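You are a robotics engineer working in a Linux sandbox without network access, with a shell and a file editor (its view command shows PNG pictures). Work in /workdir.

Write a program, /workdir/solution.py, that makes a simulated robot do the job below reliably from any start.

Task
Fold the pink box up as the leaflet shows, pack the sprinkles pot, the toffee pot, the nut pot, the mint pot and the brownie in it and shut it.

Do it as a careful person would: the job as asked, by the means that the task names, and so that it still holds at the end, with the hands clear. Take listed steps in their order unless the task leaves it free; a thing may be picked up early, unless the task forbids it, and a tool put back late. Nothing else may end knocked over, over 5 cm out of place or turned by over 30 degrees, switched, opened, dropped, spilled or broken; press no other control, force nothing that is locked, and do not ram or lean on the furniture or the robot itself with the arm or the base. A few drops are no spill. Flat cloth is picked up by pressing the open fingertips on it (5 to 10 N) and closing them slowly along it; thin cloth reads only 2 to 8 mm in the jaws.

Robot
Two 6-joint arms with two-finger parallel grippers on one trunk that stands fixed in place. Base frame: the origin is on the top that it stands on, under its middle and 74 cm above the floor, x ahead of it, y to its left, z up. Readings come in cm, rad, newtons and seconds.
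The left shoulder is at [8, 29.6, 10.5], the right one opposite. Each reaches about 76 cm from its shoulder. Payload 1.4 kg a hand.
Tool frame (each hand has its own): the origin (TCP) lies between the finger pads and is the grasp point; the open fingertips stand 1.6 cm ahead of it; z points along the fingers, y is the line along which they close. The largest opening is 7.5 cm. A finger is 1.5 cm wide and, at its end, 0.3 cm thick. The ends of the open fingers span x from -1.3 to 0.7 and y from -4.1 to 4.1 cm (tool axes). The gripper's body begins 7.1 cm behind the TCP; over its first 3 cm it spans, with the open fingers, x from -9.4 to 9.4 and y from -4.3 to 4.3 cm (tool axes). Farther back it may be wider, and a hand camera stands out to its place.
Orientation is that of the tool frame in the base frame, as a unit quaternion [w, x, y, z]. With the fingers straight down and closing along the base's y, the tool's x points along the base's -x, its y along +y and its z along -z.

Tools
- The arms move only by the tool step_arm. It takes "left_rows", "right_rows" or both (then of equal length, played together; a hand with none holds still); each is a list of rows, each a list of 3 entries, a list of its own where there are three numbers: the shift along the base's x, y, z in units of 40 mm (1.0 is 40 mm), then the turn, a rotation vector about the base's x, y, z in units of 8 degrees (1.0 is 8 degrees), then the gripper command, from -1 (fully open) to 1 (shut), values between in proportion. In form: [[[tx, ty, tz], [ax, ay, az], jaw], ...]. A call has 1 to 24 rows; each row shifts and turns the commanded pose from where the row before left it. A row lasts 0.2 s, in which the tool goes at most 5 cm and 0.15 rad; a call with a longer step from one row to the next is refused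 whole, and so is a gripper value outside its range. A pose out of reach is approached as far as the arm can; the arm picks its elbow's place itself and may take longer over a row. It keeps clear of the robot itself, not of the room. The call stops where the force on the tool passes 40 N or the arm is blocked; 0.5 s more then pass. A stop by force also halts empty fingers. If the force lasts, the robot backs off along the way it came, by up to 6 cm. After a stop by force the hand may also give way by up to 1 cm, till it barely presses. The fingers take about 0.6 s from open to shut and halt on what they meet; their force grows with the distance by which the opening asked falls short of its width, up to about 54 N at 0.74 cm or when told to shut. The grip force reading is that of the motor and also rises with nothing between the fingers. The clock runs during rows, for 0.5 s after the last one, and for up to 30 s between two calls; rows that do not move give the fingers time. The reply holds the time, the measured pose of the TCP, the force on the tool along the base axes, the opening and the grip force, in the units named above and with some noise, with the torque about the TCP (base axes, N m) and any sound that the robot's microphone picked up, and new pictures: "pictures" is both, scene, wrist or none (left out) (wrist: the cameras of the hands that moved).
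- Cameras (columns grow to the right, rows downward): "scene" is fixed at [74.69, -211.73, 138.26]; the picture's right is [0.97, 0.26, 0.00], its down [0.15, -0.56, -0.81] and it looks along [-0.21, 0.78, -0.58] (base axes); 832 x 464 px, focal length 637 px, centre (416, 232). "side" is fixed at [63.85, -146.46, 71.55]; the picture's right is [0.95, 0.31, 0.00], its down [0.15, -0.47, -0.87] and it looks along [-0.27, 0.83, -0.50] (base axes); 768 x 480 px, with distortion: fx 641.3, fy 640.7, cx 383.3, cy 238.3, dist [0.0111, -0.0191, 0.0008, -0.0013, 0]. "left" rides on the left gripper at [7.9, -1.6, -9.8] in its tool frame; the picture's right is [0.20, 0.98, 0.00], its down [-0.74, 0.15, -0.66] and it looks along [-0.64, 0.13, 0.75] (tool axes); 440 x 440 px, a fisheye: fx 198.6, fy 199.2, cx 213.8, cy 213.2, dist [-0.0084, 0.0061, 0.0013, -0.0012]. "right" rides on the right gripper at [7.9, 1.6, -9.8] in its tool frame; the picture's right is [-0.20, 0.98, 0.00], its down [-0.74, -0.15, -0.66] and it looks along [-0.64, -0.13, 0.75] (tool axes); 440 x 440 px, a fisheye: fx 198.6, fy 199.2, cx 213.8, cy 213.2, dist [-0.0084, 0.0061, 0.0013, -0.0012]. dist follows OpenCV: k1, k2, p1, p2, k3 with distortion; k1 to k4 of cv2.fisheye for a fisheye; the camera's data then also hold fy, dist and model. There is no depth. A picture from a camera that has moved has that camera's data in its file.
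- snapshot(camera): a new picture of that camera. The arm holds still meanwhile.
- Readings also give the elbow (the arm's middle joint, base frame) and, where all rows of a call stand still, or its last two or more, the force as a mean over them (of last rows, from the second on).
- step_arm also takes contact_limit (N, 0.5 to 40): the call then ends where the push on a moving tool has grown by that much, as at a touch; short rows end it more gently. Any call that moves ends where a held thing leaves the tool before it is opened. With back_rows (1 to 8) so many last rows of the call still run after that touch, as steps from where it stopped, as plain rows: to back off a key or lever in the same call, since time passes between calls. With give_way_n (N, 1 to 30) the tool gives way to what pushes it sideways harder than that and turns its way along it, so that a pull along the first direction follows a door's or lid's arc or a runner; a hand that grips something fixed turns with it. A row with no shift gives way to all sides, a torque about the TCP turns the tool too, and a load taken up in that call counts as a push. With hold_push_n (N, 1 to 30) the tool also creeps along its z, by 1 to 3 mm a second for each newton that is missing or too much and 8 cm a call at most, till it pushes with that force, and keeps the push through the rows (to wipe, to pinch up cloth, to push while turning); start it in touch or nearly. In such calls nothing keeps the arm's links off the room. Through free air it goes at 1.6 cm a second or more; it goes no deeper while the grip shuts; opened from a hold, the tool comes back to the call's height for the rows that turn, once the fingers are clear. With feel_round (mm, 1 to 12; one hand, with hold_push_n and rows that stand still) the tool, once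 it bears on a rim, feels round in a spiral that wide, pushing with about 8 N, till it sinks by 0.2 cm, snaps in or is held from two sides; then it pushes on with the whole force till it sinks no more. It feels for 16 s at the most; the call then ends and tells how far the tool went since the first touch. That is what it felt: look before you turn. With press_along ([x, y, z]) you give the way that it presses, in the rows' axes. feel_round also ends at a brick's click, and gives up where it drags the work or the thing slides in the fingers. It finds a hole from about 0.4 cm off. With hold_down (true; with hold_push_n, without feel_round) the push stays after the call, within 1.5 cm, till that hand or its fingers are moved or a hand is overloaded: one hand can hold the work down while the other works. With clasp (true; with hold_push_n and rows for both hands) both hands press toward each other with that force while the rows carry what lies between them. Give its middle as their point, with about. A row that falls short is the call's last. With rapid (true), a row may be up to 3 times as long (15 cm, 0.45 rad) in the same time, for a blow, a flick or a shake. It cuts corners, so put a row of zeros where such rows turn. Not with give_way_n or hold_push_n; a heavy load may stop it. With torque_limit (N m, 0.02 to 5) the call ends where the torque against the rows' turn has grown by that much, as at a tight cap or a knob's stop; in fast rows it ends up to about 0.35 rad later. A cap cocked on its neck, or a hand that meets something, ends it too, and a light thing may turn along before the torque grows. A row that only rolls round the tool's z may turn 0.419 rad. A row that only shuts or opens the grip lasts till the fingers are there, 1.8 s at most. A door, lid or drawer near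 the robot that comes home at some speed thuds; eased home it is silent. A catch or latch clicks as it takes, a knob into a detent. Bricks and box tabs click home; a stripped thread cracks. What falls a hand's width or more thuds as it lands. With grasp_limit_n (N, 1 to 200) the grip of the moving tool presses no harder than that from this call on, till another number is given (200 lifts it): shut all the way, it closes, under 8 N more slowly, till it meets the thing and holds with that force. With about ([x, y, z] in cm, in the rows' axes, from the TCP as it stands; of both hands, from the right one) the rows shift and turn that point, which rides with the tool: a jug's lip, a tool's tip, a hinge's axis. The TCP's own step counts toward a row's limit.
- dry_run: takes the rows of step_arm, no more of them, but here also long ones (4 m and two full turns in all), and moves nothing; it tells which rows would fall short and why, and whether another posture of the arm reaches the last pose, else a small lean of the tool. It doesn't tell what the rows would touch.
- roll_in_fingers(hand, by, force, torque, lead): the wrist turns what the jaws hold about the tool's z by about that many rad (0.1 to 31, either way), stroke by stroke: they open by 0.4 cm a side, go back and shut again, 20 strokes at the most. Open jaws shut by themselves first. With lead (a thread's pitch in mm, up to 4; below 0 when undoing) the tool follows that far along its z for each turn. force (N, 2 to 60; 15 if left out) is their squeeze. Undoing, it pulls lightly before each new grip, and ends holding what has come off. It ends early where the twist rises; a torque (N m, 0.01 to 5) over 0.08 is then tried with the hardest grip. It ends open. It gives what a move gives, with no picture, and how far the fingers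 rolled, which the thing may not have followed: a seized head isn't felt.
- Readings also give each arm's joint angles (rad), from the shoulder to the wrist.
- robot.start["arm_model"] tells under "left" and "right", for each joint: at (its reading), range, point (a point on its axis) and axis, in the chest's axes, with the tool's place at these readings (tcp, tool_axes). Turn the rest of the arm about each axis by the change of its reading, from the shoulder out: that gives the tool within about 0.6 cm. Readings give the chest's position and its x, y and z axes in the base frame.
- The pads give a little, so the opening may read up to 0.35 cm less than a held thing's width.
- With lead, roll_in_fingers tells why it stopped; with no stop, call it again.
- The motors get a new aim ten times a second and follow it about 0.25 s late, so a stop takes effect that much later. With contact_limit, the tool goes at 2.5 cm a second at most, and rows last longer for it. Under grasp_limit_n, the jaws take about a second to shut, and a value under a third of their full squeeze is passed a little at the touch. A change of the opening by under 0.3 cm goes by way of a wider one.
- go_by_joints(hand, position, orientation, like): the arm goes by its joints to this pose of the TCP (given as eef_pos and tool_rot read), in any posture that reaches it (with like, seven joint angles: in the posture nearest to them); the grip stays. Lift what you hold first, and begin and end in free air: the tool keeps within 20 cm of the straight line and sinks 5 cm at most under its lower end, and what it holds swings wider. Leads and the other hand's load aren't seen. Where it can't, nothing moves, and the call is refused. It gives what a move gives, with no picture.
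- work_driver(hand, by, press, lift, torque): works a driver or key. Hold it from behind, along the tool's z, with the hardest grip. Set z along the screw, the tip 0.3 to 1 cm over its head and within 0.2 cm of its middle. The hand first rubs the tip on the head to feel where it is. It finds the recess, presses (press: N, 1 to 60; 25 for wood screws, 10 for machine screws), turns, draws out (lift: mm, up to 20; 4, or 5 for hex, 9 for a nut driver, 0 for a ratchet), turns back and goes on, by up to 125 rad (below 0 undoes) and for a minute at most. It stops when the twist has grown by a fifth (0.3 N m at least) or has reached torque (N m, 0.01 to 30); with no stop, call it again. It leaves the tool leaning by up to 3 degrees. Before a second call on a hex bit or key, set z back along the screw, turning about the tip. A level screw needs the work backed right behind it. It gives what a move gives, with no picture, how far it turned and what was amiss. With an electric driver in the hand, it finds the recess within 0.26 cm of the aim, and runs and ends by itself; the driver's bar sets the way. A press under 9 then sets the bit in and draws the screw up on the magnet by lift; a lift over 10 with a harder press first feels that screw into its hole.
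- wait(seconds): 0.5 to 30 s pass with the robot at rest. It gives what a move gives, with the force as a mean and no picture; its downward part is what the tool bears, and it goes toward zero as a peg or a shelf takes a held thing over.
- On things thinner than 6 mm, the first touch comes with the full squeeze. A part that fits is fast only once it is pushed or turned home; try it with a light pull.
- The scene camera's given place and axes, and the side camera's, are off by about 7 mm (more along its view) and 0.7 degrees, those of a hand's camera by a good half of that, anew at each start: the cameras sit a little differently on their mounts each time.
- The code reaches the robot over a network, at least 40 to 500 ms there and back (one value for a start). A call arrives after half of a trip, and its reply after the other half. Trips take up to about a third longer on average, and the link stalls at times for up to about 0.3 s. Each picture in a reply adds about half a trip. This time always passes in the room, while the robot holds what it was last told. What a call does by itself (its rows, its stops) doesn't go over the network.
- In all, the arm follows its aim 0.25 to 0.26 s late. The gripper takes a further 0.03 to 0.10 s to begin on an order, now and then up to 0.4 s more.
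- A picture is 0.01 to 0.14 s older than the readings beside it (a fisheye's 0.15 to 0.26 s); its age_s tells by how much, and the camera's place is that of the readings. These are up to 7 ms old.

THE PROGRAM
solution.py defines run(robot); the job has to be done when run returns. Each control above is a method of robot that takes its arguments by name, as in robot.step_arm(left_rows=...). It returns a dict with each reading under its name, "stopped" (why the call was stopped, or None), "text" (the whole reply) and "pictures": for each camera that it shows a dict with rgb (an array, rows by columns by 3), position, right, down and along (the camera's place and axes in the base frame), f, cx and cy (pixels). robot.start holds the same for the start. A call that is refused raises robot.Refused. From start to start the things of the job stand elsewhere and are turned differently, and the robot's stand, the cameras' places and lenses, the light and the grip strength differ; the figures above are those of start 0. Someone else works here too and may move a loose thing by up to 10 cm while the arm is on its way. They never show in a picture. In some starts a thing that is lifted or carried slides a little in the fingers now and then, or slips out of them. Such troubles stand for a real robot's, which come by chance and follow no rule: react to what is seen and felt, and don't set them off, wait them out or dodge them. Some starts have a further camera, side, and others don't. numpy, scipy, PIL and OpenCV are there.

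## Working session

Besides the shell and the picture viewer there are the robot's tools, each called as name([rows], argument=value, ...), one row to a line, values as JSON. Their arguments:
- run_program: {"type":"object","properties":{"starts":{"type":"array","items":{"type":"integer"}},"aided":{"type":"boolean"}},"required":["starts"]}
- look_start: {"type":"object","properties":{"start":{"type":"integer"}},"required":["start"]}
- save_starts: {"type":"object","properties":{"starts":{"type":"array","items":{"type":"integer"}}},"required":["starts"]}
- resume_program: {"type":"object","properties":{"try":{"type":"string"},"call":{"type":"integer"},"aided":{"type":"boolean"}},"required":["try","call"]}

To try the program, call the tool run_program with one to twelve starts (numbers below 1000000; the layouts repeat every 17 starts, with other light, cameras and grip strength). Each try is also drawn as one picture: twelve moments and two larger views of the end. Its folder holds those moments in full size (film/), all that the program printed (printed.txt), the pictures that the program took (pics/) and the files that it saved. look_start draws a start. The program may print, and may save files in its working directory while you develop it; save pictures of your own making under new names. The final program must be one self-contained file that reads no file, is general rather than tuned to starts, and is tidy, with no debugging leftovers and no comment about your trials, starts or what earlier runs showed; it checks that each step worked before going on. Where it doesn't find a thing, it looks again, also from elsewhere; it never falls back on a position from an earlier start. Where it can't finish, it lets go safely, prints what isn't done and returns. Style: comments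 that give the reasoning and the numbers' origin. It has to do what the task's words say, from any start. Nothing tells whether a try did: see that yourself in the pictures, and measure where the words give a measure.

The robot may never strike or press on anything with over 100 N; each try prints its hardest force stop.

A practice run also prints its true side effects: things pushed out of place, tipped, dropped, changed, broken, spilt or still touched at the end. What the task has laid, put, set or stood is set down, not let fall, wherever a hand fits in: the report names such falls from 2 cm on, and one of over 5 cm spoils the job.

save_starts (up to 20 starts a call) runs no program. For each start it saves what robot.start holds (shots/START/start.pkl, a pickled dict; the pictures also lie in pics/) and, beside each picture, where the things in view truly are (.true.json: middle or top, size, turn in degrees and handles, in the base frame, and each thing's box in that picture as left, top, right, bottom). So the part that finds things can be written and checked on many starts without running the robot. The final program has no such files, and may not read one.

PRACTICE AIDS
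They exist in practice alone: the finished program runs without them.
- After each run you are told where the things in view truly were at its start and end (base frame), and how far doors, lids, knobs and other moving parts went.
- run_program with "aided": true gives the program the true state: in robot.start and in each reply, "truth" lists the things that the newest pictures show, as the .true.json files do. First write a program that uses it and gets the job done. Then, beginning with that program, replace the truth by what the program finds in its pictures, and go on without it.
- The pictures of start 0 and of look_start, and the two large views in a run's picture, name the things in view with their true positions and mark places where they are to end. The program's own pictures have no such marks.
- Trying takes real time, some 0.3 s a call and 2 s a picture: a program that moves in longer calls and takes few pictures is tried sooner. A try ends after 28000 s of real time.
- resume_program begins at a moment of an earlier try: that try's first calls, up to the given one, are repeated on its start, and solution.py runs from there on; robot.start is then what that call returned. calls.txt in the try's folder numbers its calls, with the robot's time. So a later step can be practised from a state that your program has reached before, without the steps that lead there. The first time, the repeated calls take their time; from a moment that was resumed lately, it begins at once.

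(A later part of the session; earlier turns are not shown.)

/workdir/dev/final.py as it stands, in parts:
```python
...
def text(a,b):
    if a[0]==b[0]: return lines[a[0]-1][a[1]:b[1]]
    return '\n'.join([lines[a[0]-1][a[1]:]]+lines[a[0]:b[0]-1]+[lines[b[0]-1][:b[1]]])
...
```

run_program(starts=[198,200,185,186,195,191,188,196,197,190])

```text
start 198: the program ran to its end; ended at 1504 s after 750 calls; force stops 0; side effects: none; picture: runs/090_start198/film.png
truly, at the start (base frame, cm): pink box middle [25.6, -36.6, 0.2], turned 42.0 degrees; sprinkles pot middle [46.2, -58.3, 1.4], turned -21.0 degrees; pink box inside top [25.5, -36.4, 0.3], turned 42.0 degrees; toffee pot middle [23.2, -4.7, 1.4], turned -68.0 degrees; nut pot middle [49.8, -38.4, 1.4], turned -44.0 degrees; mint pot middle [58.8, -67.3, 1.4], turned 92.0 degrees; brownie middle [62.3, -38.6, 1.2], turned 147.0 degrees; pink box left front ear middle [25.1, -52.8, 0.2], turned to -0.0 degrees (shut 90.0, open 0.0); pink box left side middle [17.2, -44.1, 0.2], turned to 0.0 degrees (shut 90.0, open 0.0); black shaft seal middle [28.3, 15.6, 0.7], turned -43.0 degrees; pink box left back ear middle [9.5, -35.4, 0.2], turned to 0.0 degrees (shut 90.0, open 0.0); pink box front wall middle [33.4, -45.3, 0.2], turned to -0.0 degrees (shut 90.0, open 0.0); pink box wall top middle [35.4, -47.5, 0.2], turned to -0.0 degrees (shut 90.0, open 0.0); pink box inner wall middle [37.3, -49.6, 0.2], turned to 0.0 degrees (shut 90.0, open 0.0); pink box back wall middle [17.8, -27.8, 0.2], turned to -0.0 degrees (shut 90.0, open 0.0); box leaflet middle [48.3, -2.5, 13.3], turned -47.0 degrees
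truly, at the end (base frame, cm): pink box middle [31.7, -38.4, 0.2], turned 30.0 degrees; sprinkles pot middle [33.7, -32.9, 1.7], turned 57.0 degrees; pink box inside top [31.6, -38.2, 0.3], turned 30.0 degrees; toffee pot middle [25.9, -36.5, 1.7], turned -150.0 degrees; nut pot middle [30.2, -43.3, 1.7], turned -70.0 degrees; mint pot middle [37.4, -39.5, 1.7], turned 138.0 degrees; brownie middle [31.4, -37.9, 1.5], turned 165.0 degrees; pink box lid middle [31.3, -37.8, 5.0], turned to 94.0 degrees (shut 90.0, open 0.0); pink box wall top middle [36.1, -46.0, 5.3], turned to 79.7 degrees (shut 90.0, open 0.0); pink box right lid wing middle [38.2, -34.1, 3.0], turned to 101.4 degrees (shut 90.0, open 0.0); pink box left lid wing middle [24.5, -42.1, 3.0], turned to 94.0 degrees (shut 90.0, open 0.0); pink box right side middle [39.2, -34.0, 2.7], turned to 89.6 degrees (shut 90.0, open 0.0); pink box lid flap middle [35.7, -45.3, 2.6], turned to 85.8 degrees (shut 90.0, open 0.0); pink box back wall middle [27.0, -30.4, 2.7], turned to 87.7 degrees (shut 90.0, open 0.0); pink box inner wall middle [35.9, -45.7, 2.9], turned to 99.3 degrees (shut 90.0, open 0.0); pink box left side middle [24.2, -42.7, 2.7], turned to 89.6 degrees (shut 90.0, open 0.0)
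truly, parts that move: pink box left front ear turns from 90 (shut) to 0 (open) degrees: -0 at the start, -4.9 to 172 on the way, 89.6 at the end; pink box left side turns from 90 (shut) to 0 (open) degrees: 0 at the start, -0.1 to 136.5 on the way, 89.6 at the end; pink box left back ear turns from 90 (shut) to 0 (open) degrees: 0 at the start, -4.7 to 172 on the way, 90.1 at the end; pink box front wall turns from 90 (shut) to 0 (open) degrees: -0 at the start, -0 to 90.7 on the way, 89.5 at the end; pink box wall top turns from 90 (shut) to 0 (open) degrees: -0 at the start, -0 to 96.3 on the way, 79.7 at the end; pink box inner wall turns from 90 (shut) to 0 (open) degrees: 0 at the start, 0 to 108.3 on the way, 99.3 at the end; pink box back wall turns from 90 (shut) to 0 (open) degrees: -0 at the start, -20.5 to 90.4 on the way, 87.7 at the end; pink box right side turns from 90 (shut) to 0 (open) degrees: 0 at the start, -0.2 to 137 on the way, 89.6 at the end
Done: the box is folded, packed and shut.

start 200: the program ran to its end; ended at 1307 s after 670 calls; force stops 0; side effects: none; picture: runs/090_start200/film.png
truly, at the start (base frame, cm): pink box middle [26.5, -34.3, 0.2], turned 55.0 degrees; sprinkles pot middle [38.9, -18.6, 1.4], turned 65.0 degrees; pink box inside top [26.4, -34.2, 0.3], turned 55.0 degrees; toffee pot middle [12.1, -3.4, 1.4], turned -96.0 degrees; nut pot middle [50.3, -65.3, 1.4], turned -105.0 degrees; mint pot middle [65.8, -45.8, 1.4], turned 54.0 degrees; brownie middle [52.0, -52.4, 1.2], turned 161.0 degrees; pink box left side middle [20.2, -43.6, 0.2], turned to 0.0 degrees (shut 90.0, open 0.0); pink box left front ear middle [29.8, -50.2, 0.2], turned to -0.0 degrees (shut 90.0, open 0.0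); black shaft seal middle [28.3, 15.6, 0.7], turned -43.0 degrees; pink box left back ear middle [10.6, -36.9, 0.2], turned to 0.0 degrees (shut 90.0, open 0.0); pink box front wall middle [36.2, -41.0, 0.2], turned to -0.0 degrees (shut 90.0, open 0.0); pink box wall top middle [38.6, -42.6, 0.2], turned to -0.0 degrees (shut 90.0, open 0.0); pink box back wall middle [16.9, -27.7, 0.2], turned to -0.0 degrees (shut 90.0, open 0.0); pink box inner wall middle [40.9, -44.3, 0.2], turned to 0.0 degrees (shut 90.0, open 0.0); pink box left lid wing middle [1.6, -29.5, 0.2], turned to 0.0 degrees (shut 90.0, open 0.0)
truly, at the end (base frame, cm): pink box middle [33.0, -37.5, 0.2], turned 33.0 degrees; sprinkles pot middle [34.4, -31.6, 1.7], turned 177.0 degrees; pink box inside top [32.9, -37.4, 0.3], turned 33.0 degrees; toffee pot middle [27.1, -35.9, 1.7], turned -161.0 degrees; nut pot middle [32.0, -42.6, 1.7], turned -160.0 degrees; mint pot middle [39.3, -38.8, 1.7], turned 64.0 degrees; brownie middle [32.3, -37.0, 1.5], turned 168.0 degrees; pink box lid middle [32.6, -36.9, 5.1], turned to 93.2 degrees (shut 90.0, open 0.0); pink box wall top middle [37.8, -44.9, 5.3], turned to 78.3 degrees (shut 90.0, open 0.0); pink box right lid wing middle [39.4, -32.9, 3.1], turned to 99.7 degrees (shut 90.0, open 0.0); pink box left lid wing middle [26.0, -41.6, 3.1], turned to 92.2 degrees (shut 90.0, open 0.0); pink box lid flap middle [37.4, -44.3, 2.9], turned to 86.6 degrees (shut 90.0, open 0.0); pink box right side middle [40.3, -32.8, 2.7], turned to 89.6 degrees (shut 90.0, open 0.0); pink box inner wall middle [37.6, -44.6, 2.9], turned to 100.7 degrees (shut 90.0, open 0.0); pink box left side middle [25.7, -42.3, 2.7], turned to 89.6 degrees (shut 90.0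, open 0.0); pink box back wall middle [27.9, -29.8, 2.7], turned to 87.7 degrees (shut 90.0, open 0.0)
truly, parts that move: pink box left side turns from 90 (shut) to 0 (open) degrees: 0 at the start, 0 to 135.9 on the way, 89.6 at the end; pink box left front ear turns from 90 (shut) to 0 (open) degrees: -0 at the start, -4.2 to 172 on the way, 89.6 at the end; pink box left back ear turns from 90 (shut) to 0 (open) degrees: 0 at the start, -4.3 to 172 on the way, 90.6 at the end; pink box front wall turns from 90 (shut) to 0 (open) degrees: -0 at the start, -0 to 90.7 on the way, 89.6 at the end; pink box wall top turns from 90 (shut) to 0 (open) degrees: -0 at the start, -0 to 91.8 on the way, 78.3 at the end; pink box back wall turns from 90 (shut) to 0 (open) degrees: -0 at the start, -3.2 to 89.5 on the way, 87.7 at the end; pink box inner wall turns from 90 (shut) to 0 (open) degrees: 0 at the start, 0 to 108.2 on the way, 100.7 at the end; pink box left lid wing turns from 90 (shut) to 0 (open) degrees: 0 at the start, 0 to 167.4 on the way, 92.2 at the end
Done: the box is folded, packed and shut.

start 185: the program ran to its end; ended at 1522 s after 804 calls; force stops 0; side effects: none; picture: runs/090_start185/film.png
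truly, at the start (base frame, cm): pink box middle [23.6, -38.8, 0.2], turned 48.0 degrees; sprinkles pot middle [43.4, -57.0, 1.4], turned 38.0 degrees; pink box inside top [23.4, -38.7, 0.3], turned 48.0 degrees; toffee pot middle [32.6, -14.6, 1.4], turned -69.0 degrees; nut pot middle [43.8, -28.7, 1.4], turned 160.0 degrees; mint pot middle [46.9, -41.3, 1.4], turned 83.0 degrees; brownie middle [54.2, -31.9, 1.2], turned 62.0 degrees; pink box left side middle [16.0, -47.1, 0.2], turned to 0.0 degrees (shut 90.0, open 0.0); pink box left front ear middle [24.7, -55.0, 0.2], turned to -0.0 degrees (shut 90.0, open 0.0); black shaft seal middle [24.7, 19.1, 0.7], turned -43.0 degrees; pink box left back ear middle [7.4, -39.3, 0.2], turned to 0.0 degrees (shut 90.0, open 0.0); pink box front wall middle [32.3, -46.7, 0.2], turned to -0.0 degrees (shut 90.0, open 0.0); pink box wall top middle [34.4, -48.6, 0.2], turned to -0.0 degrees (shut 90.0, open 0.0); pink box inner wall middle [36.5, -50.6, 0.2], turned to 0.0 degrees (shut 90.0, open 0.0); pink box back wall middle [14.9, -30.9, 0.2], turned to -0.0 degrees (shut 90.0, open 0.0); pink box left lid wing middle [-0.5, -30.7, 0.2], turned to 0.0 degrees (shut 90.0, open 0.0)
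truly, at the end (base frame, cm): pink box middle [32.3, -37.2, 0.2], turned 33.0 degrees; sprinkles pot middle [33.9, -31.4, 1.7], turned 151.0 degrees; pink box inside top [32.2, -37.1, 0.3], turned 33.0 degrees; toffee pot middle [38.0, -38.3, 1.7], turned -84.0 degrees; nut pot middle [26.5, -35.5, 1.7], turned -125.0 degrees; mint pot middle [31.0, -41.9, 1.7], turned 4.0 degrees; brownie middle [31.9, -36.9, 1.5], turned 78.0 degrees; pink box lid middle [32.0, -36.8, 4.9], turned to 92.4 degrees (shut 90.0, open 0.0); pink box wall top middle [37.1, -44.7, 5.3], turned to 78.0 degrees (shut 90.0, open 0.0); pink box right lid wing middle [38.8, -32.8, 2.9], turned to 100.4 degrees (shut 90.0, open 0.0); pink box left lid wing middle [25.5, -41.3, 2.9], turned to 98.4 degrees (shut 90.0, open 0.0); pink box right side middle [39.6, -32.5, 2.7], turned to 89.5 degrees (shut 90.0, open 0.0); pink box back wall middle [27.4, -29.5, 2.7], turned to 89.8 degrees (shut 90.0, open 0.0); pink box inner wall middle [36.9, -44.3, 2.9], turned to 101.0 degrees (shut 90.0, open 0.0); pink box lid flap middle [36.7, -44.0, 2.5], turned to 87.8 degrees (shut 90.0, open 0.0); pink box left side middle [25.1, -41.9, 2.7], turned to 90.4 degrees (shut 90.0, open 0.0)
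truly, parts that move: pink box left side turns from 90 (shut) to 0 (open) degrees: 0 at the start, -0.1 to 136.6 on the way, 90.4 at the end; pink box left front ear turns from 90 (shut) to 0 (open) degrees: -0 at the start, -4.8 to 172 on the way, 89.6 at the end; pink box left back ear turns from 90 (shut) to 0 (open) degrees: 0 at the start, -4.7 to 172 on the way, 91.5 at the end; pink box front wall turns from 90 (shut) to 0 (open) degrees: -0 at the start, -0 to 90.6 on the way, 89.6 at the end; pink box wall top turns from 90 (shut) to 0 (open) degrees: -0 at the start, -0 to 92.6 on the way, 78 at the end; pink box inner wall turns from 90 (shut) to 0 (open) degrees: 0 at the start, 0 to 108.5 on the way, 101 at the end; pink box back wall turns from 90 (shut) to 0 (open) degrees: -0 at the start, -4.2 to 89.9 on the way, 89.8 at the end; pink box left lid wing turns from 90 (shut) to 0 (open) degrees: 0 at the start, 0 to 169.7 on the way, 98.4 at the end
Done: the box is folded, packed and shut.

start 186: the program ran to its end; ended at 1838 s after 902 calls; force stops 0; side effects: none; picture: runs/090_start186/film.png
truly, at the start (base frame, cm): pink box middle [26.8, -27.5, 0.2], turned 53.0 degrees; sprinkles pot middle [41.5, -20.9, 1.6], turned -27.0 degrees; pink box inside top [26.7, -27.4, 0.3], turned 53.0 degrees; toffee pot middle [33.0, -11.2, 1.4], turned 139.0 degrees; nut pot middle [58.0, -31.1, 1.4], turned 42.0 degrees; mint pot middle [49.5, -51.3, 1.4], turned -127.0 degrees; brownie middle [55.1, -38.4, 1.2], turned 124.0 degrees; black shaft seal middle [28.3, 15.6, 0.7], turned -43.0 degrees; pink box left front ear middle [29.4, -43.5, 0.2], turned to 0.0 degrees (shut 90.0, open 0.0); pink box left side middle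 [20.0, -36.5, 0.2], turned to -0.0 degrees (shut 90.0, open 0.0); pink box left back ear middle [10.7, -29.4, 0.2], turned to 0.0 degrees (shut 90.0, open 0.0); pink box front wall middle [36.1, -34.6, 0.2], turned to 0.0 degrees (shut 90.0, open 0.0); pink box wall top middle [38.4, -36.4, 0.2], turned to 0.0 degrees (shut 90.0, open 0.0); pink box inner wall middle [40.7, -38.1, 0.2], turned to 0.0 degrees (shut 90.0, open 0.0); box leaflet middle [46.8, -2.1, 13.3], turned -48.0 degrees; pink box back wall middle [17.5, -20.4, 0.2], turned to -0.0 degrees (shut 90.0, open 0.0)
truly, at the end (base frame, cm): pink box middle [33.0, -37.1, 0.2], turned 31.0 degrees; sprinkles pot middle [27.3, -35.2, 1.7], turned -118.0 degrees; pink box inside top [32.9, -37.0, 0.3], turned 31.0 degrees; toffee pot middle [31.7, -42.7, 1.7], turned -170.0 degrees; nut pot middle [38.3, -38.5, 1.7], turned 84.0 degrees; mint pot middle [34.7, -31.2, 1.7], turned -45.0 degrees; brownie middle [32.2, -36.5, 1.5], turned 166.0 degrees; pink box lid middle [32.7, -36.7, 4.9], turned to 92.2 degrees (shut 90.0, open 0.0); pink box wall top middle [37.6, -44.6, 5.3], turned to 78.0 degrees (shut 90.0, open 0.0); pink box left lid wing middle [26.0, -41.1, 2.9], turned to 94.4 degrees (shut 90.0, open 0.0); pink box right lid wing middle [39.5, -32.8, 3.0], turned to 101.7 degrees (shut 90.0, open 0.0); pink box back wall middle [28.2, -29.3, 2.7], turned to 89.8 degrees (shut 90.0, open 0.0); pink box left side middle [25.6, -41.6, 2.7], turned to 89.5 degrees (shut 90.0, open 0.0); pink box right side middle [40.4, -32.6, 2.7], turned to 89.5 degrees (shut 90.0, open 0.0); pink box inner wall middle [37.4, -44.3, 2.9], turned to 101.1 degrees (shut 90.0, open 0.0); pink box lid flap middle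 [37.2, -44.0, 2.5], turned to 88.0 degrees (shut 90.0, open 0.0)
truly, parts that move: pink box left front ear turns from 90 (shut) to 0 (open) degrees: 0 at the start, -3.3 to 172 on the way, 89.6 at the end; pink box left side turns from 90 (shut) to 0 (open) degrees: -0 at the start, -0.1 to 136 on the way, 89.5 at the end; pink box left back ear turns from 90 (shut) to 0 (open) degrees: 0 at the start, -3.7 to 172 on the way, 91.7 at the end; pink box front wall turns from 90 (shut) to 0 (open) degrees: 0 at the start, 0 to 90.7 on the way, 89.6 at the end; pink box wall top turns from 90 (shut) to 0 (open) degrees: 0 at the start, 0 to 93.6 on the way, 78 at the end; pink box inner wall turns from 90 (shut) to 0 (open) degrees: 0 at the start, 0 to 110.5 on the way, 101.1 at the end; pink box back wall turns from 90 (shut) to 0 (open) degrees: -0 at the start, -2.4 to 90.5 on the way, 89.8 at the end; pink box right front ear turns from 90 (shut) to 0 (open) degrees: 0 at the start, -6.1 to 172 on the way, 89.6 at the end
move_thing was stopped: the jaws do not get down round a brownie
move_thing was stopped: a brownie is not where it was
move_thing was stopped: a brownie has not got to its place
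Done: the box is folded, packed and shut.

start 195: the program ran to its end; ended at 1517 s after 737 calls; force stops 0; side effects: none; picture: runs/090_start195/film.png
truly, at the start (base frame, cm): pink box middle [24.2, -37.0, 0.2], turned 58.0 degrees; sprinkles pot middle [55.9, -40.4, 1.4], turned 70.0 degrees; pink box inside top [24.1, -36.9, 0.3], turned 58.0 degrees; toffee pot middle [26.2, -2.6, 1.4], turned 29.0 degrees; nut pot middle [48.3, -53.3, 1.4], turned -91.0 degrees; mint pot middle [58.1, -55.6, 1.4], turned -99.0 degrees; brownie middle [43.2, -24.4, 1.2], turned 114.0 degrees; pink box left side middle [18.2, -46.5, 0.2], turned to 0.0 degrees (shut 90.0, open 0.0); pink box left front ear middle [28.2, -52.8, 0.2], turned to -0.0 degrees (shut 90.0, open 0.0); black shaft seal middle [28.3, 15.6, 0.7], turned -43.0 degrees; pink box left back ear middle [8.3, -40.3, 0.2], turned to 0.0 degrees (shut 90.0, open 0.0); pink box front wall middle [34.1, -43.3, 0.2], turned to -0.0 degrees (shut 90.0, open 0.0); pink box wall top middle [36.6, -44.8, 0.2], turned to -0.0 degrees (shut 90.0, open 0.0); pink box back wall middle [14.3, -30.8, 0.2], turned to -0.0 degrees (shut 90.0, open 0.0); pink box inner wall middle [39.0, -46.3, 0.2], turned to -0.0 degrees (shut 90.0, open 0.0); pink box left lid wing middle [-0.9, -33.3, 0.2], turned to 0.0 degrees (shut 90.0, open 0.0)
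truly, at the end (base frame, cm): pink box middle [32.0, -36.7, 0.2], turned 33.0 degrees; sprinkles pot middle [33.3, -30.8, 1.7], turned -169.0 degrees; pink box inside top [31.9, -36.6, 0.3], turned 33.0 degrees; toffee pot middle [25.9, -34.9, 1.7], turned -73.0 degrees; nut pot middle [30.8, -42.3, 1.7], turned -139.0 degrees; mint pot middle [37.7, -37.9, 1.7], turned -57.0 degrees; brownie middle [31.8, -36.4, 1.5], turned 78.0 degrees; pink box lid middle [31.7, -36.2, 4.9], turned to 93.2 degrees (shut 90.0, open 0.0); pink box wall top middle [36.8, -44.2, 5.3], turned to 78.3 degrees (shut 90.0, open 0.0); pink box right lid wing middle [38.6, -32.1, 3.0], turned to 95.6 degrees (shut 90.0, open 0.0); pink box left lid wing middle [25.2, -40.6, 3.0], turned to 101.2 degrees (shut 90.0, open 0.0); pink box right side middle [39.3, -32.0, 2.7], turned to 89.5 degrees (shut 90.0, open 0.0); pink box lid flap middle [36.4, -43.5, 2.5], turned to 86.9 degrees (shut 90.0, open 0.0); pink box inner wall middle [36.6, -43.8, 2.9], turned to 100.7 degrees (shut 90.0, open 0.0); pink box back wall middle [27.1, -28.9, 2.7], turned to 88.8 degrees (shut 90.0, open 0.0); pink box left side middle [24.7, -41.4, 2.7], turned to 89.7 degrees (shut 90.0, open 0.0)
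truly, parts that move: pink box left side turns from 90 (shut) to 0 (open) degrees: 0 at the start, -0.1 to 136 on the way, 89.7 at the end; pink box left front ear turns from 90 (shut) to 0 (open) degrees: -0 at the start, -4.5 to 172 on the way, 89.6 at the end; pink box left back ear turns from 90 (shut) to 0 (open) degrees: 0 at the start, -4.5 to 172 on the way, 92.1 at the end; pink box front wall turns from 90 (shut) to 0 (open) degrees: -0 at the start, -0 to 90.7 on the way, 89.6 at the end; pink box wall top turns from 90 (shut) to 0 (open) degrees: -0 at the start, -0 to 93.8 on the way, 78.3 at the end; pink box back wall turns from 90 (shut) to 0 (open) degrees: -0 at the start, -7.1 to 90.2 on the way, 88.8 at the end; pink box inner wall turns from 90 (shut) to 0 (open) degrees: -0 at the start, -0 to 110.6 on the way, 100.7 at the end; pink box left lid wing turns from 90 (shut) to 0 (open) degrees: 0 at the start, 0 to 171.4 on the way, 101.2 at the end
move_thing was stopped: stopped in row 5 (right hand): the held thing left the tool; the commanded pose is now the measured one
Done: the box is folded, packed and shut.

start 191: the program ran to its end; ended at 1421 s after 737 calls; force stops 0; side effects: none; picture: runs/090_start191/film.png
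truly, at the start (base frame, cm): pink box middle [21.2, -21.1, 0.2], turned 47.0 degrees; sprinkles pot middle [50.4, -45.2, 1.4], turned 98.0 degrees; pink box inside top [21.1, -21.0, 0.3], turned 47.0 degrees; toffee pot middle [18.2, 1.6, 1.4], turned 178.0 degrees; nut pot middle [37.9, -56.3, 1.4], turned -170.0 degrees; mint pot middle [43.0, -49.7, 1.4], turned -138.0 degrees; brownie middle [51.9, -26.7, 1.2], turned 58.0 degrees; pink box left front ear middle [22.2, -37.3, 0.2], turned to -0.0 degrees (shut 90.0, open 0.0); pink box left side middle [13.6, -29.4, 0.2], turned to 0.0 degrees (shut 90.0, open 0.0); pink box inner wall middle [34.0, -33.0, 0.2], turned to 0.0 degrees (shut 90.0, open 0.0); pink box wall top middle [31.9, -31.0, 0.2], turned to -0.0 degrees (shut 90.0, open 0.0); pink box front wall middle [29.8, -29.1, 0.2], turned to -0.0 degrees (shut 90.0, open 0.0); black shaft seal middle [21.2, 22.6, 0.7], turned -43.0 degrees; box leaflet middle [39.5, 4.1, 13.3], turned -37.0 degrees; pink box left back ear middle [5.0, -21.5, 0.2], turned to 0.0 degrees (shut 90.0, open 0.0); pink box right front ear middle [37.4, -20.9, 0.2], turned to -0.0 degrees (shut 90.0, open 0.0)
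truly, at the end (base frame, cm): pink box middle [32.8, -36.8, 0.2], turned 30.0 degrees; sprinkles pot middle [34.4, -31.2, 1.7], turned -116.0 degrees; pink box inside top [32.8, -36.7, 0.3], turned 30.0 degrees; toffee pot middle [26.9, -35.0, 1.7], turned 131.0 degrees; nut pot middle [31.6, -42.0, 1.7], turned 163.0 degrees; mint pot middle [38.9, -38.2, 1.7], turned -113.0 degrees; brownie middle [32.9, -36.5, 1.5], turned 74.0 degrees; pink box lid middle [32.5, -36.2, 5.3], turned to 92.1 degrees (shut 90.0, open 0.0); pink box wall top middle [37.3, -44.5, 5.3], turned to 79.6 degrees (shut 90.0, open 0.0); pink box left lid wing middle [25.6, -40.6, 3.3], turned to 92.7 degrees (shut 90.0, open 0.0); pink box right lid wing middle [39.7, -32.4, 3.3], turned to 90.9 degrees (shut 90.0, open 0.0); pink box lid flap middle [36.9, -43.8, 3.2], turned to 87.6 degrees (shut 90.0, open 0.0); pink box left side middle [25.3, -41.2, 2.7], turned to 89.6 degrees (shut 90.0, open 0.0); pink box back wall middle [28.2, -28.8, 2.7], turned to 87.6 degrees (shut 90.0, open 0.0); pink box right side middle [40.3, -32.5, 2.7], turned to 89.7 degrees (shut 90.0, open 0.0); pink box inner wall middle [37.1, -44.2, 2.9], turned to 99.5 degrees (shut 90.0, open 0.0)
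truly, parts that move: pink box left front ear turns from 90 (shut) to 0 (open) degrees: -0 at the start, -3.7 to 172 on the way, 89.6 at the end; pink box left side turns from 90 (shut) to 0 (open) degrees: 0 at the start, -0.2 to 136.7 on the way, 89.6 at the end; pink box inner wall turns from 90 (shut) to 0 (open) degrees: 0 at the start, 0 to 108.5 on the way, 99.5 at the end; pink box wall top turns from 90 (shut) to 0 (open) degrees: -0 at the start, -0 to 96.5 on the way, 79.6 at the end; pink box front wall turns from 90 (shut) to 0 (open) degrees: -0 at the start, -0 to 90.7 on the way, 89.5 at the end; pink box left back ear turns from 90 (shut) to 0 (open) degrees: 0 at the start, -4.3 to 172 on the way, 90.2 at the end; pink box right front ear turns from 90 (shut) to 0 (open) degrees: -0 at the start, -4.9 to 172 on the way, 89.6 at the end; pink box right side turns from 90 (shut) to 0 (open) degrees: 0 at the start, -0.2 to 136.6 on the way, 89.7 at the end
fold_side was stopped: stopped in row 22 (right hand): the held thing left the tool; the commanded pose is now the measured one
Done: the box is folded, packed and shut.

start 188: the program ran to its end; ended at 885 s after 373 calls; force stops 0; side effects: none; picture: runs/090_start188/film.png
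truly, at the start (base frame, cm): pink box middle [24.5, 22.6, 0.2], turned -148.0 degrees; sprinkles pot middle [1.1, 51.3, 1.4], turned 20.0 degrees; pink box inside top [24.6, 22.4, 0.3], turned -148.0 degrees; toffee pot middle [0.9, -12.4, 1.4], turned 49.0 degrees; nut pot middle [29.2, 53.5, 1.4], turned 78.0 degrees; mint pot middle [12.3, 58.5, 1.4], turned -160.0 degrees; brownie middle [9.2, 69.4, 1.2], turned 0.0 degrees; pink box left side middle [34.0, 28.4, 0.2], turned to 0.0 degrees (shut 90.0, open 0.0); pink box left back ear middle [40.2, 18.5, 0.2], turned to 0.0 degrees (shut 90.0, open 0.0); pink box left front ear middle [27.9, 38.4, 0.2], turned to -0.0 degrees (shut 90.0, open 0.0); pink box back wall middle [30.7, 12.6, 0.2], turned to -0.0 degrees (shut 90.0, open 0.0); pink box front wall middle [18.3, 32.5, 0.2], turned to -0.0 degrees (shut 90.0, open 0.0); pink box left lid wing middle [45.4, 8.1, 0.2], turned to 0.0 degrees (shut 90.0, open 0.0); pink box lid flap middle [42.2, -6.1, 0.2], turned to 0.0 degrees (shut 90.0, open 0.0); pink box wall top middle [16.8, 35.0, 0.2], turned to -0.0 degrees (shut 90.0, open 0.0); pink box inner wall middle [15.3, 37.4, 0.2], turned to -0.0 degrees (shut 90.0, open 0.0)
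truly, at the end (base frame, cm): pink box middle [25.2, 53.0, 0.2], turned 169.0 degrees; sprinkles pot middle [-4.8, 54.9, 1.4], turned 31.0 degrees; pink box inside top [25.2, 52.8, 0.3], turned 169.0 degrees; toffee pot middle [19.7, -12.3, 1.4], turned -15.0 degrees; nut pot middle [-1.6, 61.2, 1.4], turned 124.0 degrees; mint pot middle [-5.3, 67.1, 1.4], turned -131.0 degrees; brownie middle [3.2, 68.2, 1.2], turned 4.0 degrees; pink box right front ear middle [19.6, 62.8, 3.8], turned to 94.8 degrees (shut 90.0, open 0.0); pink box front wall middle [27.4, 64.5, 0.2], turned to 0.1 degrees (shut 90.0, open 0.0); pink box wall top middle [28.0, 67.3, 0.2], turned to 0.4 degrees (shut 90.0, open 0.0); pink box right side middle [15.5, 54.8, 2.4], turned to 60.5 degrees (shut 90.0, open 0.0); pink box left front ear middle [37.4, 62.6, 2.2], turned to -3.1 degrees (shut 90.0, open 0.0); pink box left side middle [35.1, 51.1, 2.3], turned to 57.2 degrees (shut 90.0, open 0.0); pink box inner wall middle [28.5, 70.1, 0.2], turned to 0.9 degrees (shut 90.0, open 0.0); pink box right back ear middle [16.3, 45.9, 3.8], turned to 94.2 degrees (shut 90.0, open 0.0); pink box left back ear middle [31.2, 43.2, 3.8], turned to 96.4 degrees (shut 90.0, open 0.0)
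truly, parts that move: pink box left side turns from 90 (shut) to 0 (open) degrees: 0 at the start, 0 to 135.9 on the way, 57.2 at the end; pink box left back ear turns from 90 (shut) to 0 (open) degrees: 0 at the start, -4.3 to 172 on the way, 96.4 at the end; pink box left front ear turns from 90 (shut) to 0 (open) degrees: -0 at the start, -4.3 to 46 on the way, -3.1 at the end; pink box back wall turns from 90 (shut) to 0 (open) degrees: -0 at the start, -0.5 to 0.4 on the way, -0.4 at the end; pink box front wall turns from 90 (shut) to 0 (open) degrees: -0 at the start, -0 to 0.6 on the way, 0.1 at the end; pink box left lid wing turns from 90 (shut) to 0 (open) degrees: 0 at the start, 0 to 0.8 on the way, 0.6 at the end; pink box lid flap turns from 90 (shut) to 0 (open) degrees: 0 at the start, 0 to 0.2 on the way, 0.2 at the end; pink box wall top turns from 90 (shut) to 0 (open) degrees: -0 at the start, -0 to 0.6 on the way, 0.4 at the end
Giving up, since an ear does not stay folded in. Not done: folding the ears in, rolling the front wall over, folding the back wall, the flap and the wings, packing the pots and the brownie, shutting the lid.

start 196: the program ran to its end; ended at 1350 s after 702 calls; force stops 0; side effects: none; picture: runs/090_start196/film.png
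truly, at the start (base frame, cm): pink box middle [27.6, -28.6, 0.2], turned 55.0 degrees; sprinkles pot middle [55.1, -45.6, 1.4], turned -38.0 degrees; pink box inside top [27.5, -28.5, 0.3], turned 55.0 degrees; toffee pot middle [20.1, 0.4, 1.4], turned -152.0 degrees; nut pot middle [35.6, -57.5, 1.4], turned 55.0 degrees; mint pot middle [42.3, -67.2, 1.4], turned -33.0 degrees; brownie middle [63.3, -55.0, 1.2], turned 154.0 degrees; black shaft seal middle [28.3, 15.6, 0.7], turned -43.0 degrees; pink box left side middle [21.1, -37.8, 0.2], turned to 0.0 degrees (shut 90.0, open 0.0); pink box left front ear middle [30.8, -44.5, 0.2], turned to -0.0 degrees (shut 90.0, open 0.0); pink box left back ear middle [11.6, -31.0, 0.2], turned to 0.0 degrees (shut 90.0, open 0.0); pink box front wall middle [37.2, -35.3, 0.2], turned to -0.0 degrees (shut 90.0, open 0.0); pink box wall top middle [39.6, -37.0, 0.2], turned to -0.0 degrees (shut 90.0, open 0.0); pink box inner wall middle [41.9, -38.6, 0.2], turned to 0.0 degrees (shut 90.0, open 0.0); pink box back wall middle [18.0, -21.8, 0.2], turned to -0.0 degrees (shut 90.0, open 0.0); pink box left lid wing middle [2.7, -23.6, 0.2], turned to 0.0 degrees (shut 90.0, open 0.0)
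truly, at the end (base frame, cm): pink box middle [31.0, -36.3, 0.2], turned 33.0 degrees; sprinkles pot middle [29.9, -41.8, 1.7], turned -101.0 degrees; pink box inside top [30.9, -36.2, 0.3], turned 33.0 degrees; toffee pot middle [32.5, -30.2, 1.7], turned 113.0 degrees; nut pot middle [25.1, -34.8, 1.7], turned 33.0 degrees; mint pot middle [37.7, -37.5, 1.7], turned -13.0 degrees; brownie middle [30.3, -35.8, 1.5], turned 168.0 degrees; pink box lid middle [30.6, -35.7, 5.6], turned to 90.3 degrees (shut 90.0, open 0.0); pink box wall top middle [35.8, -43.7, 5.3], turned to 78.0 degrees (shut 90.0, open 0.0); pink box lid flap middle [35.3, -43.0, 3.8], turned to 89.0 degrees (shut 90.0, open 0.0); pink box left lid wing middle [24.1, -40.4, 3.6], turned to 94.6 degrees (shut 90.0, open 0.0); pink box right lid wing middle [37.6, -31.6, 3.6], turned to 90.2 degrees (shut 90.0, open 0.0); pink box inner wall middle [35.6, -43.4, 2.9], turned to 101.0 degrees (shut 90.0, open 0.0); pink box right side middle [38.2, -31.6, 2.7], turned to 89.4 degrees (shut 90.0, open 0.0); pink box left side middle [23.7, -41.0, 2.7], turned to 89.5 degrees (shut 90.0, open 0.0); pink box back wall middle [25.9, -28.5, 2.7], turned to 87.5 degrees (shut 90.0, open 0.0)
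truly, parts that move: pink box left side turns from 90 (shut) to 0 (open) degrees: 0 at the start, -0.1 to 134.6 on the way, 89.5 at the end; pink box left front ear turns from 90 (shut) to 0 (open) degrees: -0 at the start, -0.6 to 172 on the way, 89.6 at the end; pink box left back ear turns from 90 (shut) to 0 (open) degrees: 0 at the start, -1.7 to 172 on the way, 90.4 at the end; pink box front wall turns from 90 (shut) to 0 (open) degrees: -0 at the start, -0 to 90.7 on the way, 89.6 at the end; pink box wall top turns from 90 (shut) to 0 (open) degrees: -0 at the start, -0 to 93.1 on the way, 78 at the end; pink box inner wall turns from 90 (shut) to 0 (open) degrees: 0 at the start, 0 to 110.9 on the way, 101 at the end; pink box back wall turns from 90 (shut) to 0 (open) degrees: -0 at the start, -13.5 to 90.5 on the way, 87.5 at the end; pink box left lid wing turns from 90 (shut) to 0 (open) degrees: 0 at the start, 0 to 170.5 on the way, 94.6 at the end
Done: the box is folded, packed and shut.

start 197: the program ran to its end; ended at 1383 s after 737 calls; force stops 0; side effects: none; picture: runs/090_start197/film.png
truly, at the start (base frame, cm): pink box middle [24.4, -39.4, 0.2], turned 50.0 degrees; sprinkles pot middle [62.1, -66.4, 1.4], turned -49.0 degrees; pink box inside top [24.3, -39.3, 0.3], turned 50.0 degrees; toffee pot middle [19.6, 0.2, 1.4], turned -134.0 degrees; nut pot middle [47.2, -52.9, 1.4], turned -135.0 degrees; mint pot middle [50.6, -38.4, 1.4], turned 155.0 degrees; brownie middle [61.9, -39.0, 1.2], turned -82.0 degrees; pink box left side middle [17.1, -48.0, 0.2], turned to 0.0 degrees (shut 90.0, open 0.0); pink box left front ear middle [26.1, -55.6, 0.2], turned to -0.0 degrees (shut 90.0, open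 0.0); pink box left back ear middle [8.3, -40.4, 0.2], turned to 0.0 degrees (shut 90.0, open 0.0); black shaft seal middle [28.3, 15.6, 0.7], turned -43.0 degrees; pink box front wall middle [33.4, -47.0, 0.2], turned to -0.0 degrees (shut 90.0, open 0.0); pink box wall top middle [35.6, -48.9, 0.2], turned to -0.0 degrees (shut 90.0, open 0.0); pink box back wall middle [15.5, -31.8, 0.2], turned to -0.0 degrees (shut 90.0, open 0.0); pink box inner wall middle [37.7, -50.7, 0.2], turned to -0.0 degrees (shut 90.0, open 0.0); pink box left lid wing middle [0.1, -32.2, 0.2], turned to 0.0 degrees (shut 90.0, open 0.0)
truly, at the end (base frame, cm): pink box middle [33.0, -37.0, 0.2], turned 29.0 degrees; sprinkles pot middle [27.2, -34.8, 1.7], turned -93.0 degrees; pink box inside top [32.9, -36.9, 0.3], turned 29.0 degrees; toffee pot middle [34.9, -31.1, 1.7], turned 134.0 degrees; nut pot middle [31.4, -41.6, 1.7], turned 142.0 degrees; mint pot middle [38.9, -38.3, 1.7], turned 149.0 degrees; brownie middle [32.5, -36.5, 1.5], turned -106.0 degrees; pink box lid middle [32.6, -36.4, 5.3], turned to 91.8 degrees (shut 90.0, open 0.0); pink box wall top middle [37.3, -44.7, 5.3], turned to 79.6 degrees (shut 90.0, open 0.0); pink box left lid wing middle [25.9, -40.5, 3.4], turned to 98.1 degrees (shut 90.0, open 0.0); pink box right lid wing middle [39.9, -32.8, 3.3], turned to 93.1 degrees (shut 90.0, open 0.0); pink box lid flap middle [36.9, -44.0, 3.3], turned to 87.9 degrees (shut 90.0, open 0.0); pink box inner wall middle [37.1, -44.4, 2.9], turned to 99.4 degrees (shut 90.0, open 0.0); pink box left side middle [25.4, -41.2, 2.7], turned to 89.5 degrees (shut 90.0, open 0.0); pink box right side middle [40.6, -32.8, 2.7], turned to 89.6 degrees (shut 90.0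, open 0.0); pink box back wall middle [28.5, -28.9, 2.7], turned to 87.7 degrees (shut 90.0, open 0.0)
truly, parts that move: pink box left side turns from 90 (shut) to 0 (open) degrees: 0 at the start, 0 to 135.1 on the way, 89.5 at the end; pink box left front ear turns from 90 (shut) to 0 (open) degrees: -0 at the start, -2.2 to 172 on the way, 89.6 at the end; pink box left back ear turns from 90 (shut) to 0 (open) degrees: 0 at the start, -2.7 to 172 on the way, 91.5 at the end; pink box front wall turns from 90 (shut) to 0 (open) degrees: -0 at the start, -0 to 90.6 on the way, 89.5 at the end; pink box wall top turns from 90 (shut) to 0 (open) degrees: -0 at the start, -0 to 96.5 on the way, 79.6 at the end; pink box back wall turns from 90 (shut) to 0 (open) degrees: -0 at the start, -2 to 90.1 on the way, 87.7 at the end; pink box inner wall turns from 90 (shut) to 0 (open) degrees: -0 at the start, -0 to 108.7 on the way, 99.4 at the end; pink box left lid wing turns from 90 (shut) to 0 (open) degrees: 0 at the start, 0 to 170.1 on the way, 98.1 at the end
shut was stopped: the card does not give
Done: the box is folded, packed and shut.

start 190: the program ran to its end; ended at 1596 s after 712 calls; force stops 0; side effects: none; picture: runs/090_start190/film.png
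truly, at the start (base frame, cm): pink box middle [28.0, -39.6, 0.2], turned 65.0 degrees; sprinkles pot middle [63.9, -45.2, 1.4], turned -133.0 degrees; pink box inside top [27.8, -39.6, 0.3], turned 65.0 degrees; toffee pot middle [25.9, -4.9, 1.4], turned -165.0 degrees; nut pot middle [50.9, -29.2, 1.4], turned 129.0 degrees; mint pot middle [53.1, -51.7, 1.4], turned 152.0 degrees; brownie middle [54.9, -60.0, 1.2], turned -46.0 degrees; pink box left side middle [23.2, -49.8, 0.2], turned to 0.0 degrees (shut 90.0, open 0.0); pink box left back ear middle [12.6, -44.8, 0.2], turned to 0.0 degrees (shut 90.0, open 0.0); black shaft seal middle [28.3, 15.6, 0.7], turned -43.0 degrees; pink box left front ear middle [33.8, -54.8, 0.2], turned to -0.0 degrees (shut 90.0, open 0.0); pink box back wall middle [17.4, -34.6, 0.2], turned to -0.0 degrees (shut 90.0, open 0.0); pink box left lid wing middle [2.6, -39.0, 0.2], turned to 0.0 degrees (shut 90.0, open 0.0); pink box front wall middle [38.6, -44.6, 0.2], turned to -0.0 degrees (shut 90.0, open 0.0); pink box lid middle [7.2, -29.9, 0.2], turned to 0.0 degrees (shut 90.0, open 0.0); pink box wall top middle [41.2, -45.9, 0.2], turned to -0.0 degrees (shut 90.0, open 0.0)
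truly, at the end (base frame, cm): pink box middle [31.8, -37.6, 0.2], turned 32.0 degrees; sprinkles pot middle [37.4, -38.8, 1.7], turned -124.0 degrees; pink box inside top [31.7, -37.5, 0.3], turned 32.0 degrees; toffee pot middle [25.9, -35.8, 1.7], turned 18.0 degrees; nut pot middle [30.5, -42.4, 1.7], turned -14.0 degrees; mint pot middle [33.2, -32.4, 1.7], turned -47.0 degrees; brownie middle [31.5, -37.3, 1.5], turned -12.0 degrees; pink box lid middle [31.4, -37.0, 5.3], turned to 91.7 degrees (shut 90.0, open 0.0); pink box wall top middle [36.5, -45.1, 5.3], turned to 78.3 degrees (shut 90.0, open 0.0); pink box right lid wing middle [38.2, -33.2, 3.4], turned to 102.2 degrees (shut 90.0, open 0.0); pink box left lid wing middle [24.8, -41.6, 3.4], turned to 94.3 degrees (shut 90.0, open 0.0); pink box lid flap middle [36.1, -44.4, 3.3], turned to 88.0 degrees (shut 90.0, open 0.0); pink box left side middle [24.5, -42.3, 2.7], turned to 89.6 degrees (shut 90.0, open 0.0); pink box right side middle [39.1, -33.0, 2.7], turned to 89.5 degrees (shut 90.0, open 0.0); pink box back wall middle [26.8, -29.8, 2.7], turned to 87.7 degrees (shut 90.0, open 0.0); pink box inner wall middle [36.3, -44.8, 2.9], turned to 100.7 degrees (shut 90.0, open 0.0)
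truly, parts that move: pink box left side turns from 90 (shut) to 0 (open) degrees: 0 at the start, -0.1 to 135.9 on the way, 89.6 at the end; pink box left back ear turns from 90 (shut) to 0 (open) degrees: 0 at the start, -3.8 to 172 on the way, 91.3 at the end; pink box left front ear turns from 90 (shut) to 0 (open) degrees: -0 at the start, -3.5 to 172 on the way, 89.6 at the end; pink box back wall turns from 90 (shut) to 0 (open) degrees: -0 at the start, -14.5 to 90.5 on the way, 87.7 at the end; pink box left lid wing turns from 90 (shut) to 0 (open) degrees: 0 at the start, 0 to 166.8 on the way, 94.3 at the end; pink box front wall turns from 90 (shut) to 0 (open) degrees: -0 at the start, -0 to 90.7 on the way, 89.6 at the end; pink box lid turns from 90 (shut) to 0 (open) degrees: 0 at the start, -3 to 91.9 on the way, 91.7 at the end; pink box wall top turns from 90 (shut) to 0 (open) degrees: -0 at the start, -0 to 90.7 on the way, 78.3 at the end
Done: the box is folded, packed and shut.
```

```bash
cd /workdir && cmp solution.py final_1905.py && echo same; ls runs | grep ^090; ls runs/090_start188; tail -n 30 runs/090_start188/printed.txt
```

```text
same
090_start185
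090_start186
090_start188
090_start190
090_start191
090_start195
090_start196
090_start197
090_start198
090_start200
calls.txt
film
film.png
pics
printed.txt
solution.py
Giving up, since an ear does not stay folded in. Not done: folding the ears in, rolling the front wall over, folding the back wall, the flap and the wings, packing the pots and the brownie, shutting the lid.
```

View /workdir/runs/090_start188/film.png

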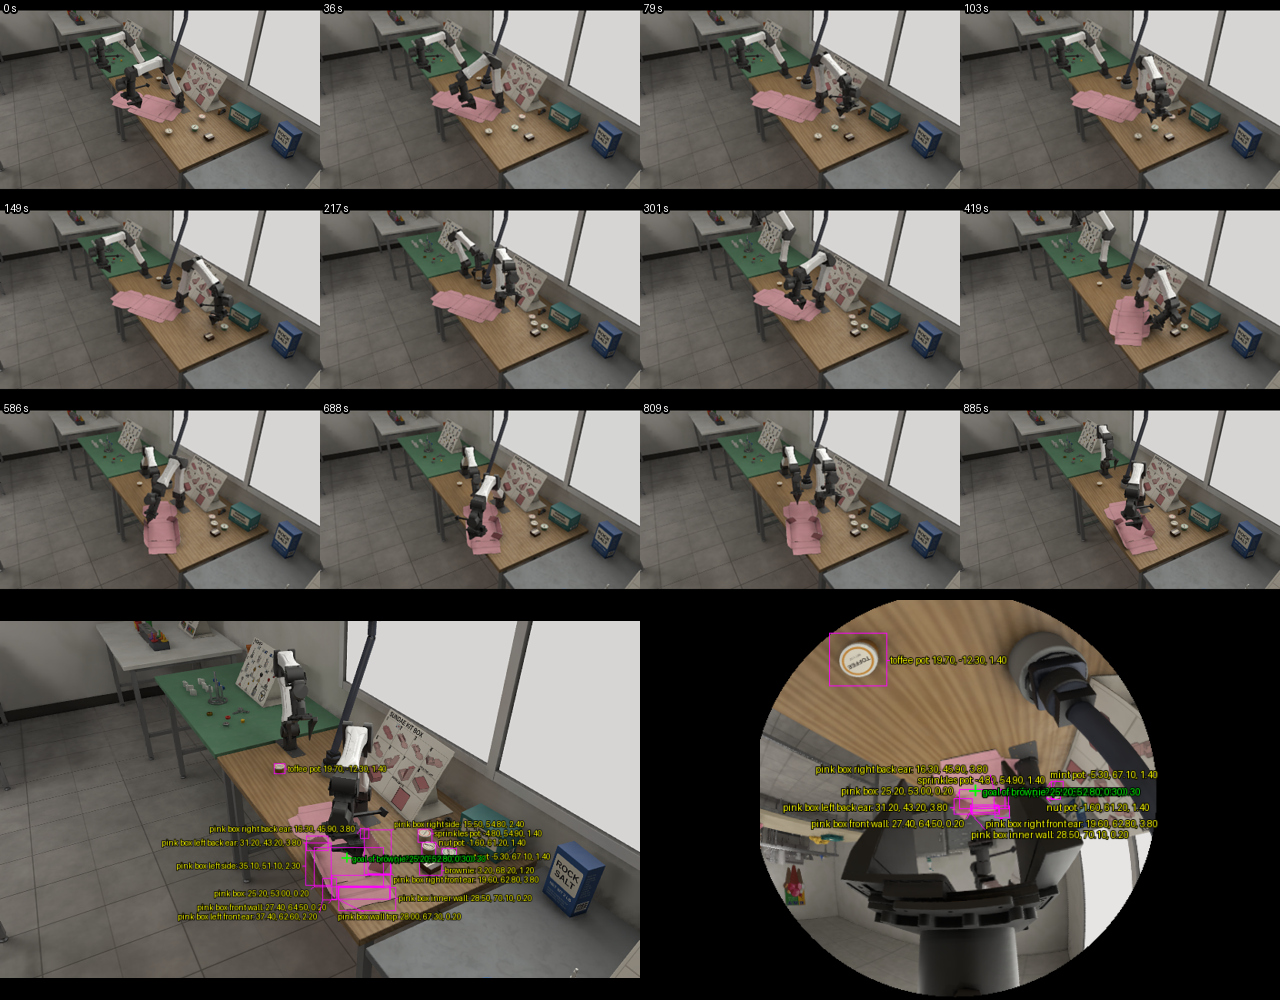

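```bash
cd /workdir && ls runs/090_start185/film | tail -n 5 && python3 -c "
from PIL import Image, ImageDraw
import glob
ss=[198,200,185,186,195,191,196,197,190]
M=Image.new('RGB',(3*640,3*360))
for i,s in enumerate(ss):
    fs=sorted(glob.glob(f'runs/090_start{s}/film/*'))
    im=Image.open(f'runs/090_start{s}/film.png').convert('RGB')
    c=[f for f in fs if 'end' not in f.split('/')[-1]]
    im=Image.open(c[-1]).convert('RGB').resize((640,360))
    ImageDraw.Draw(im).text((5,5),str(s)+' '+c[-1].split('/')[-1],fill=(255,255,0))
    M.paste(im,((i%3)*640,(i//3)*360))
M.save('montage_090_end.png')
"; for s in 198 200 185 186 195 191 196 197 190; do echo "== $s"; cat runs/090_start$s/printed.txt; cmp runs/090_start$s/solution.py solution.py; done; grep -nE "open\(|truth|pickle|np\.load|imread|imwrite|\.save\(" solution.py | head
```

```text
07_695s.png
08_860s.png
09_1067s.png
10_1248s.png
11_1522s.png
== 198
Done: the box is folded, packed and shut.
== 200
Done: the box is folded, packed and shut.
== 185
Done: the box is folded, packed and shut.
== 186
move_thing was stopped: the jaws do not get down round a brownie
move_thing was stopped: a brownie is not where it was
move_thing was stopped: a brownie has not got to its place
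Done: the box is folded, packed and shut.
== 195
move_thing was stopped: stopped in row 5 (right hand): the held thing left the tool; the commanded pose is now the measured one
Done: the box is folded, packed and shut.
== 191
fold_side was stopped: stopped in row 22 (right hand): the held thing left the tool; the commanded pose is now the measured one
Done: the box is folded, packed and shut.
== 196
Done: the box is folded, packed and shut.
== 197
shut was stopped: the card does not give
Done: the box is folded, packed and shut.
== 190
Done: the box is folded, packed and shut.
652:        """Reading -> truth (sign 1), truth -> reading (sign -1)."""
```

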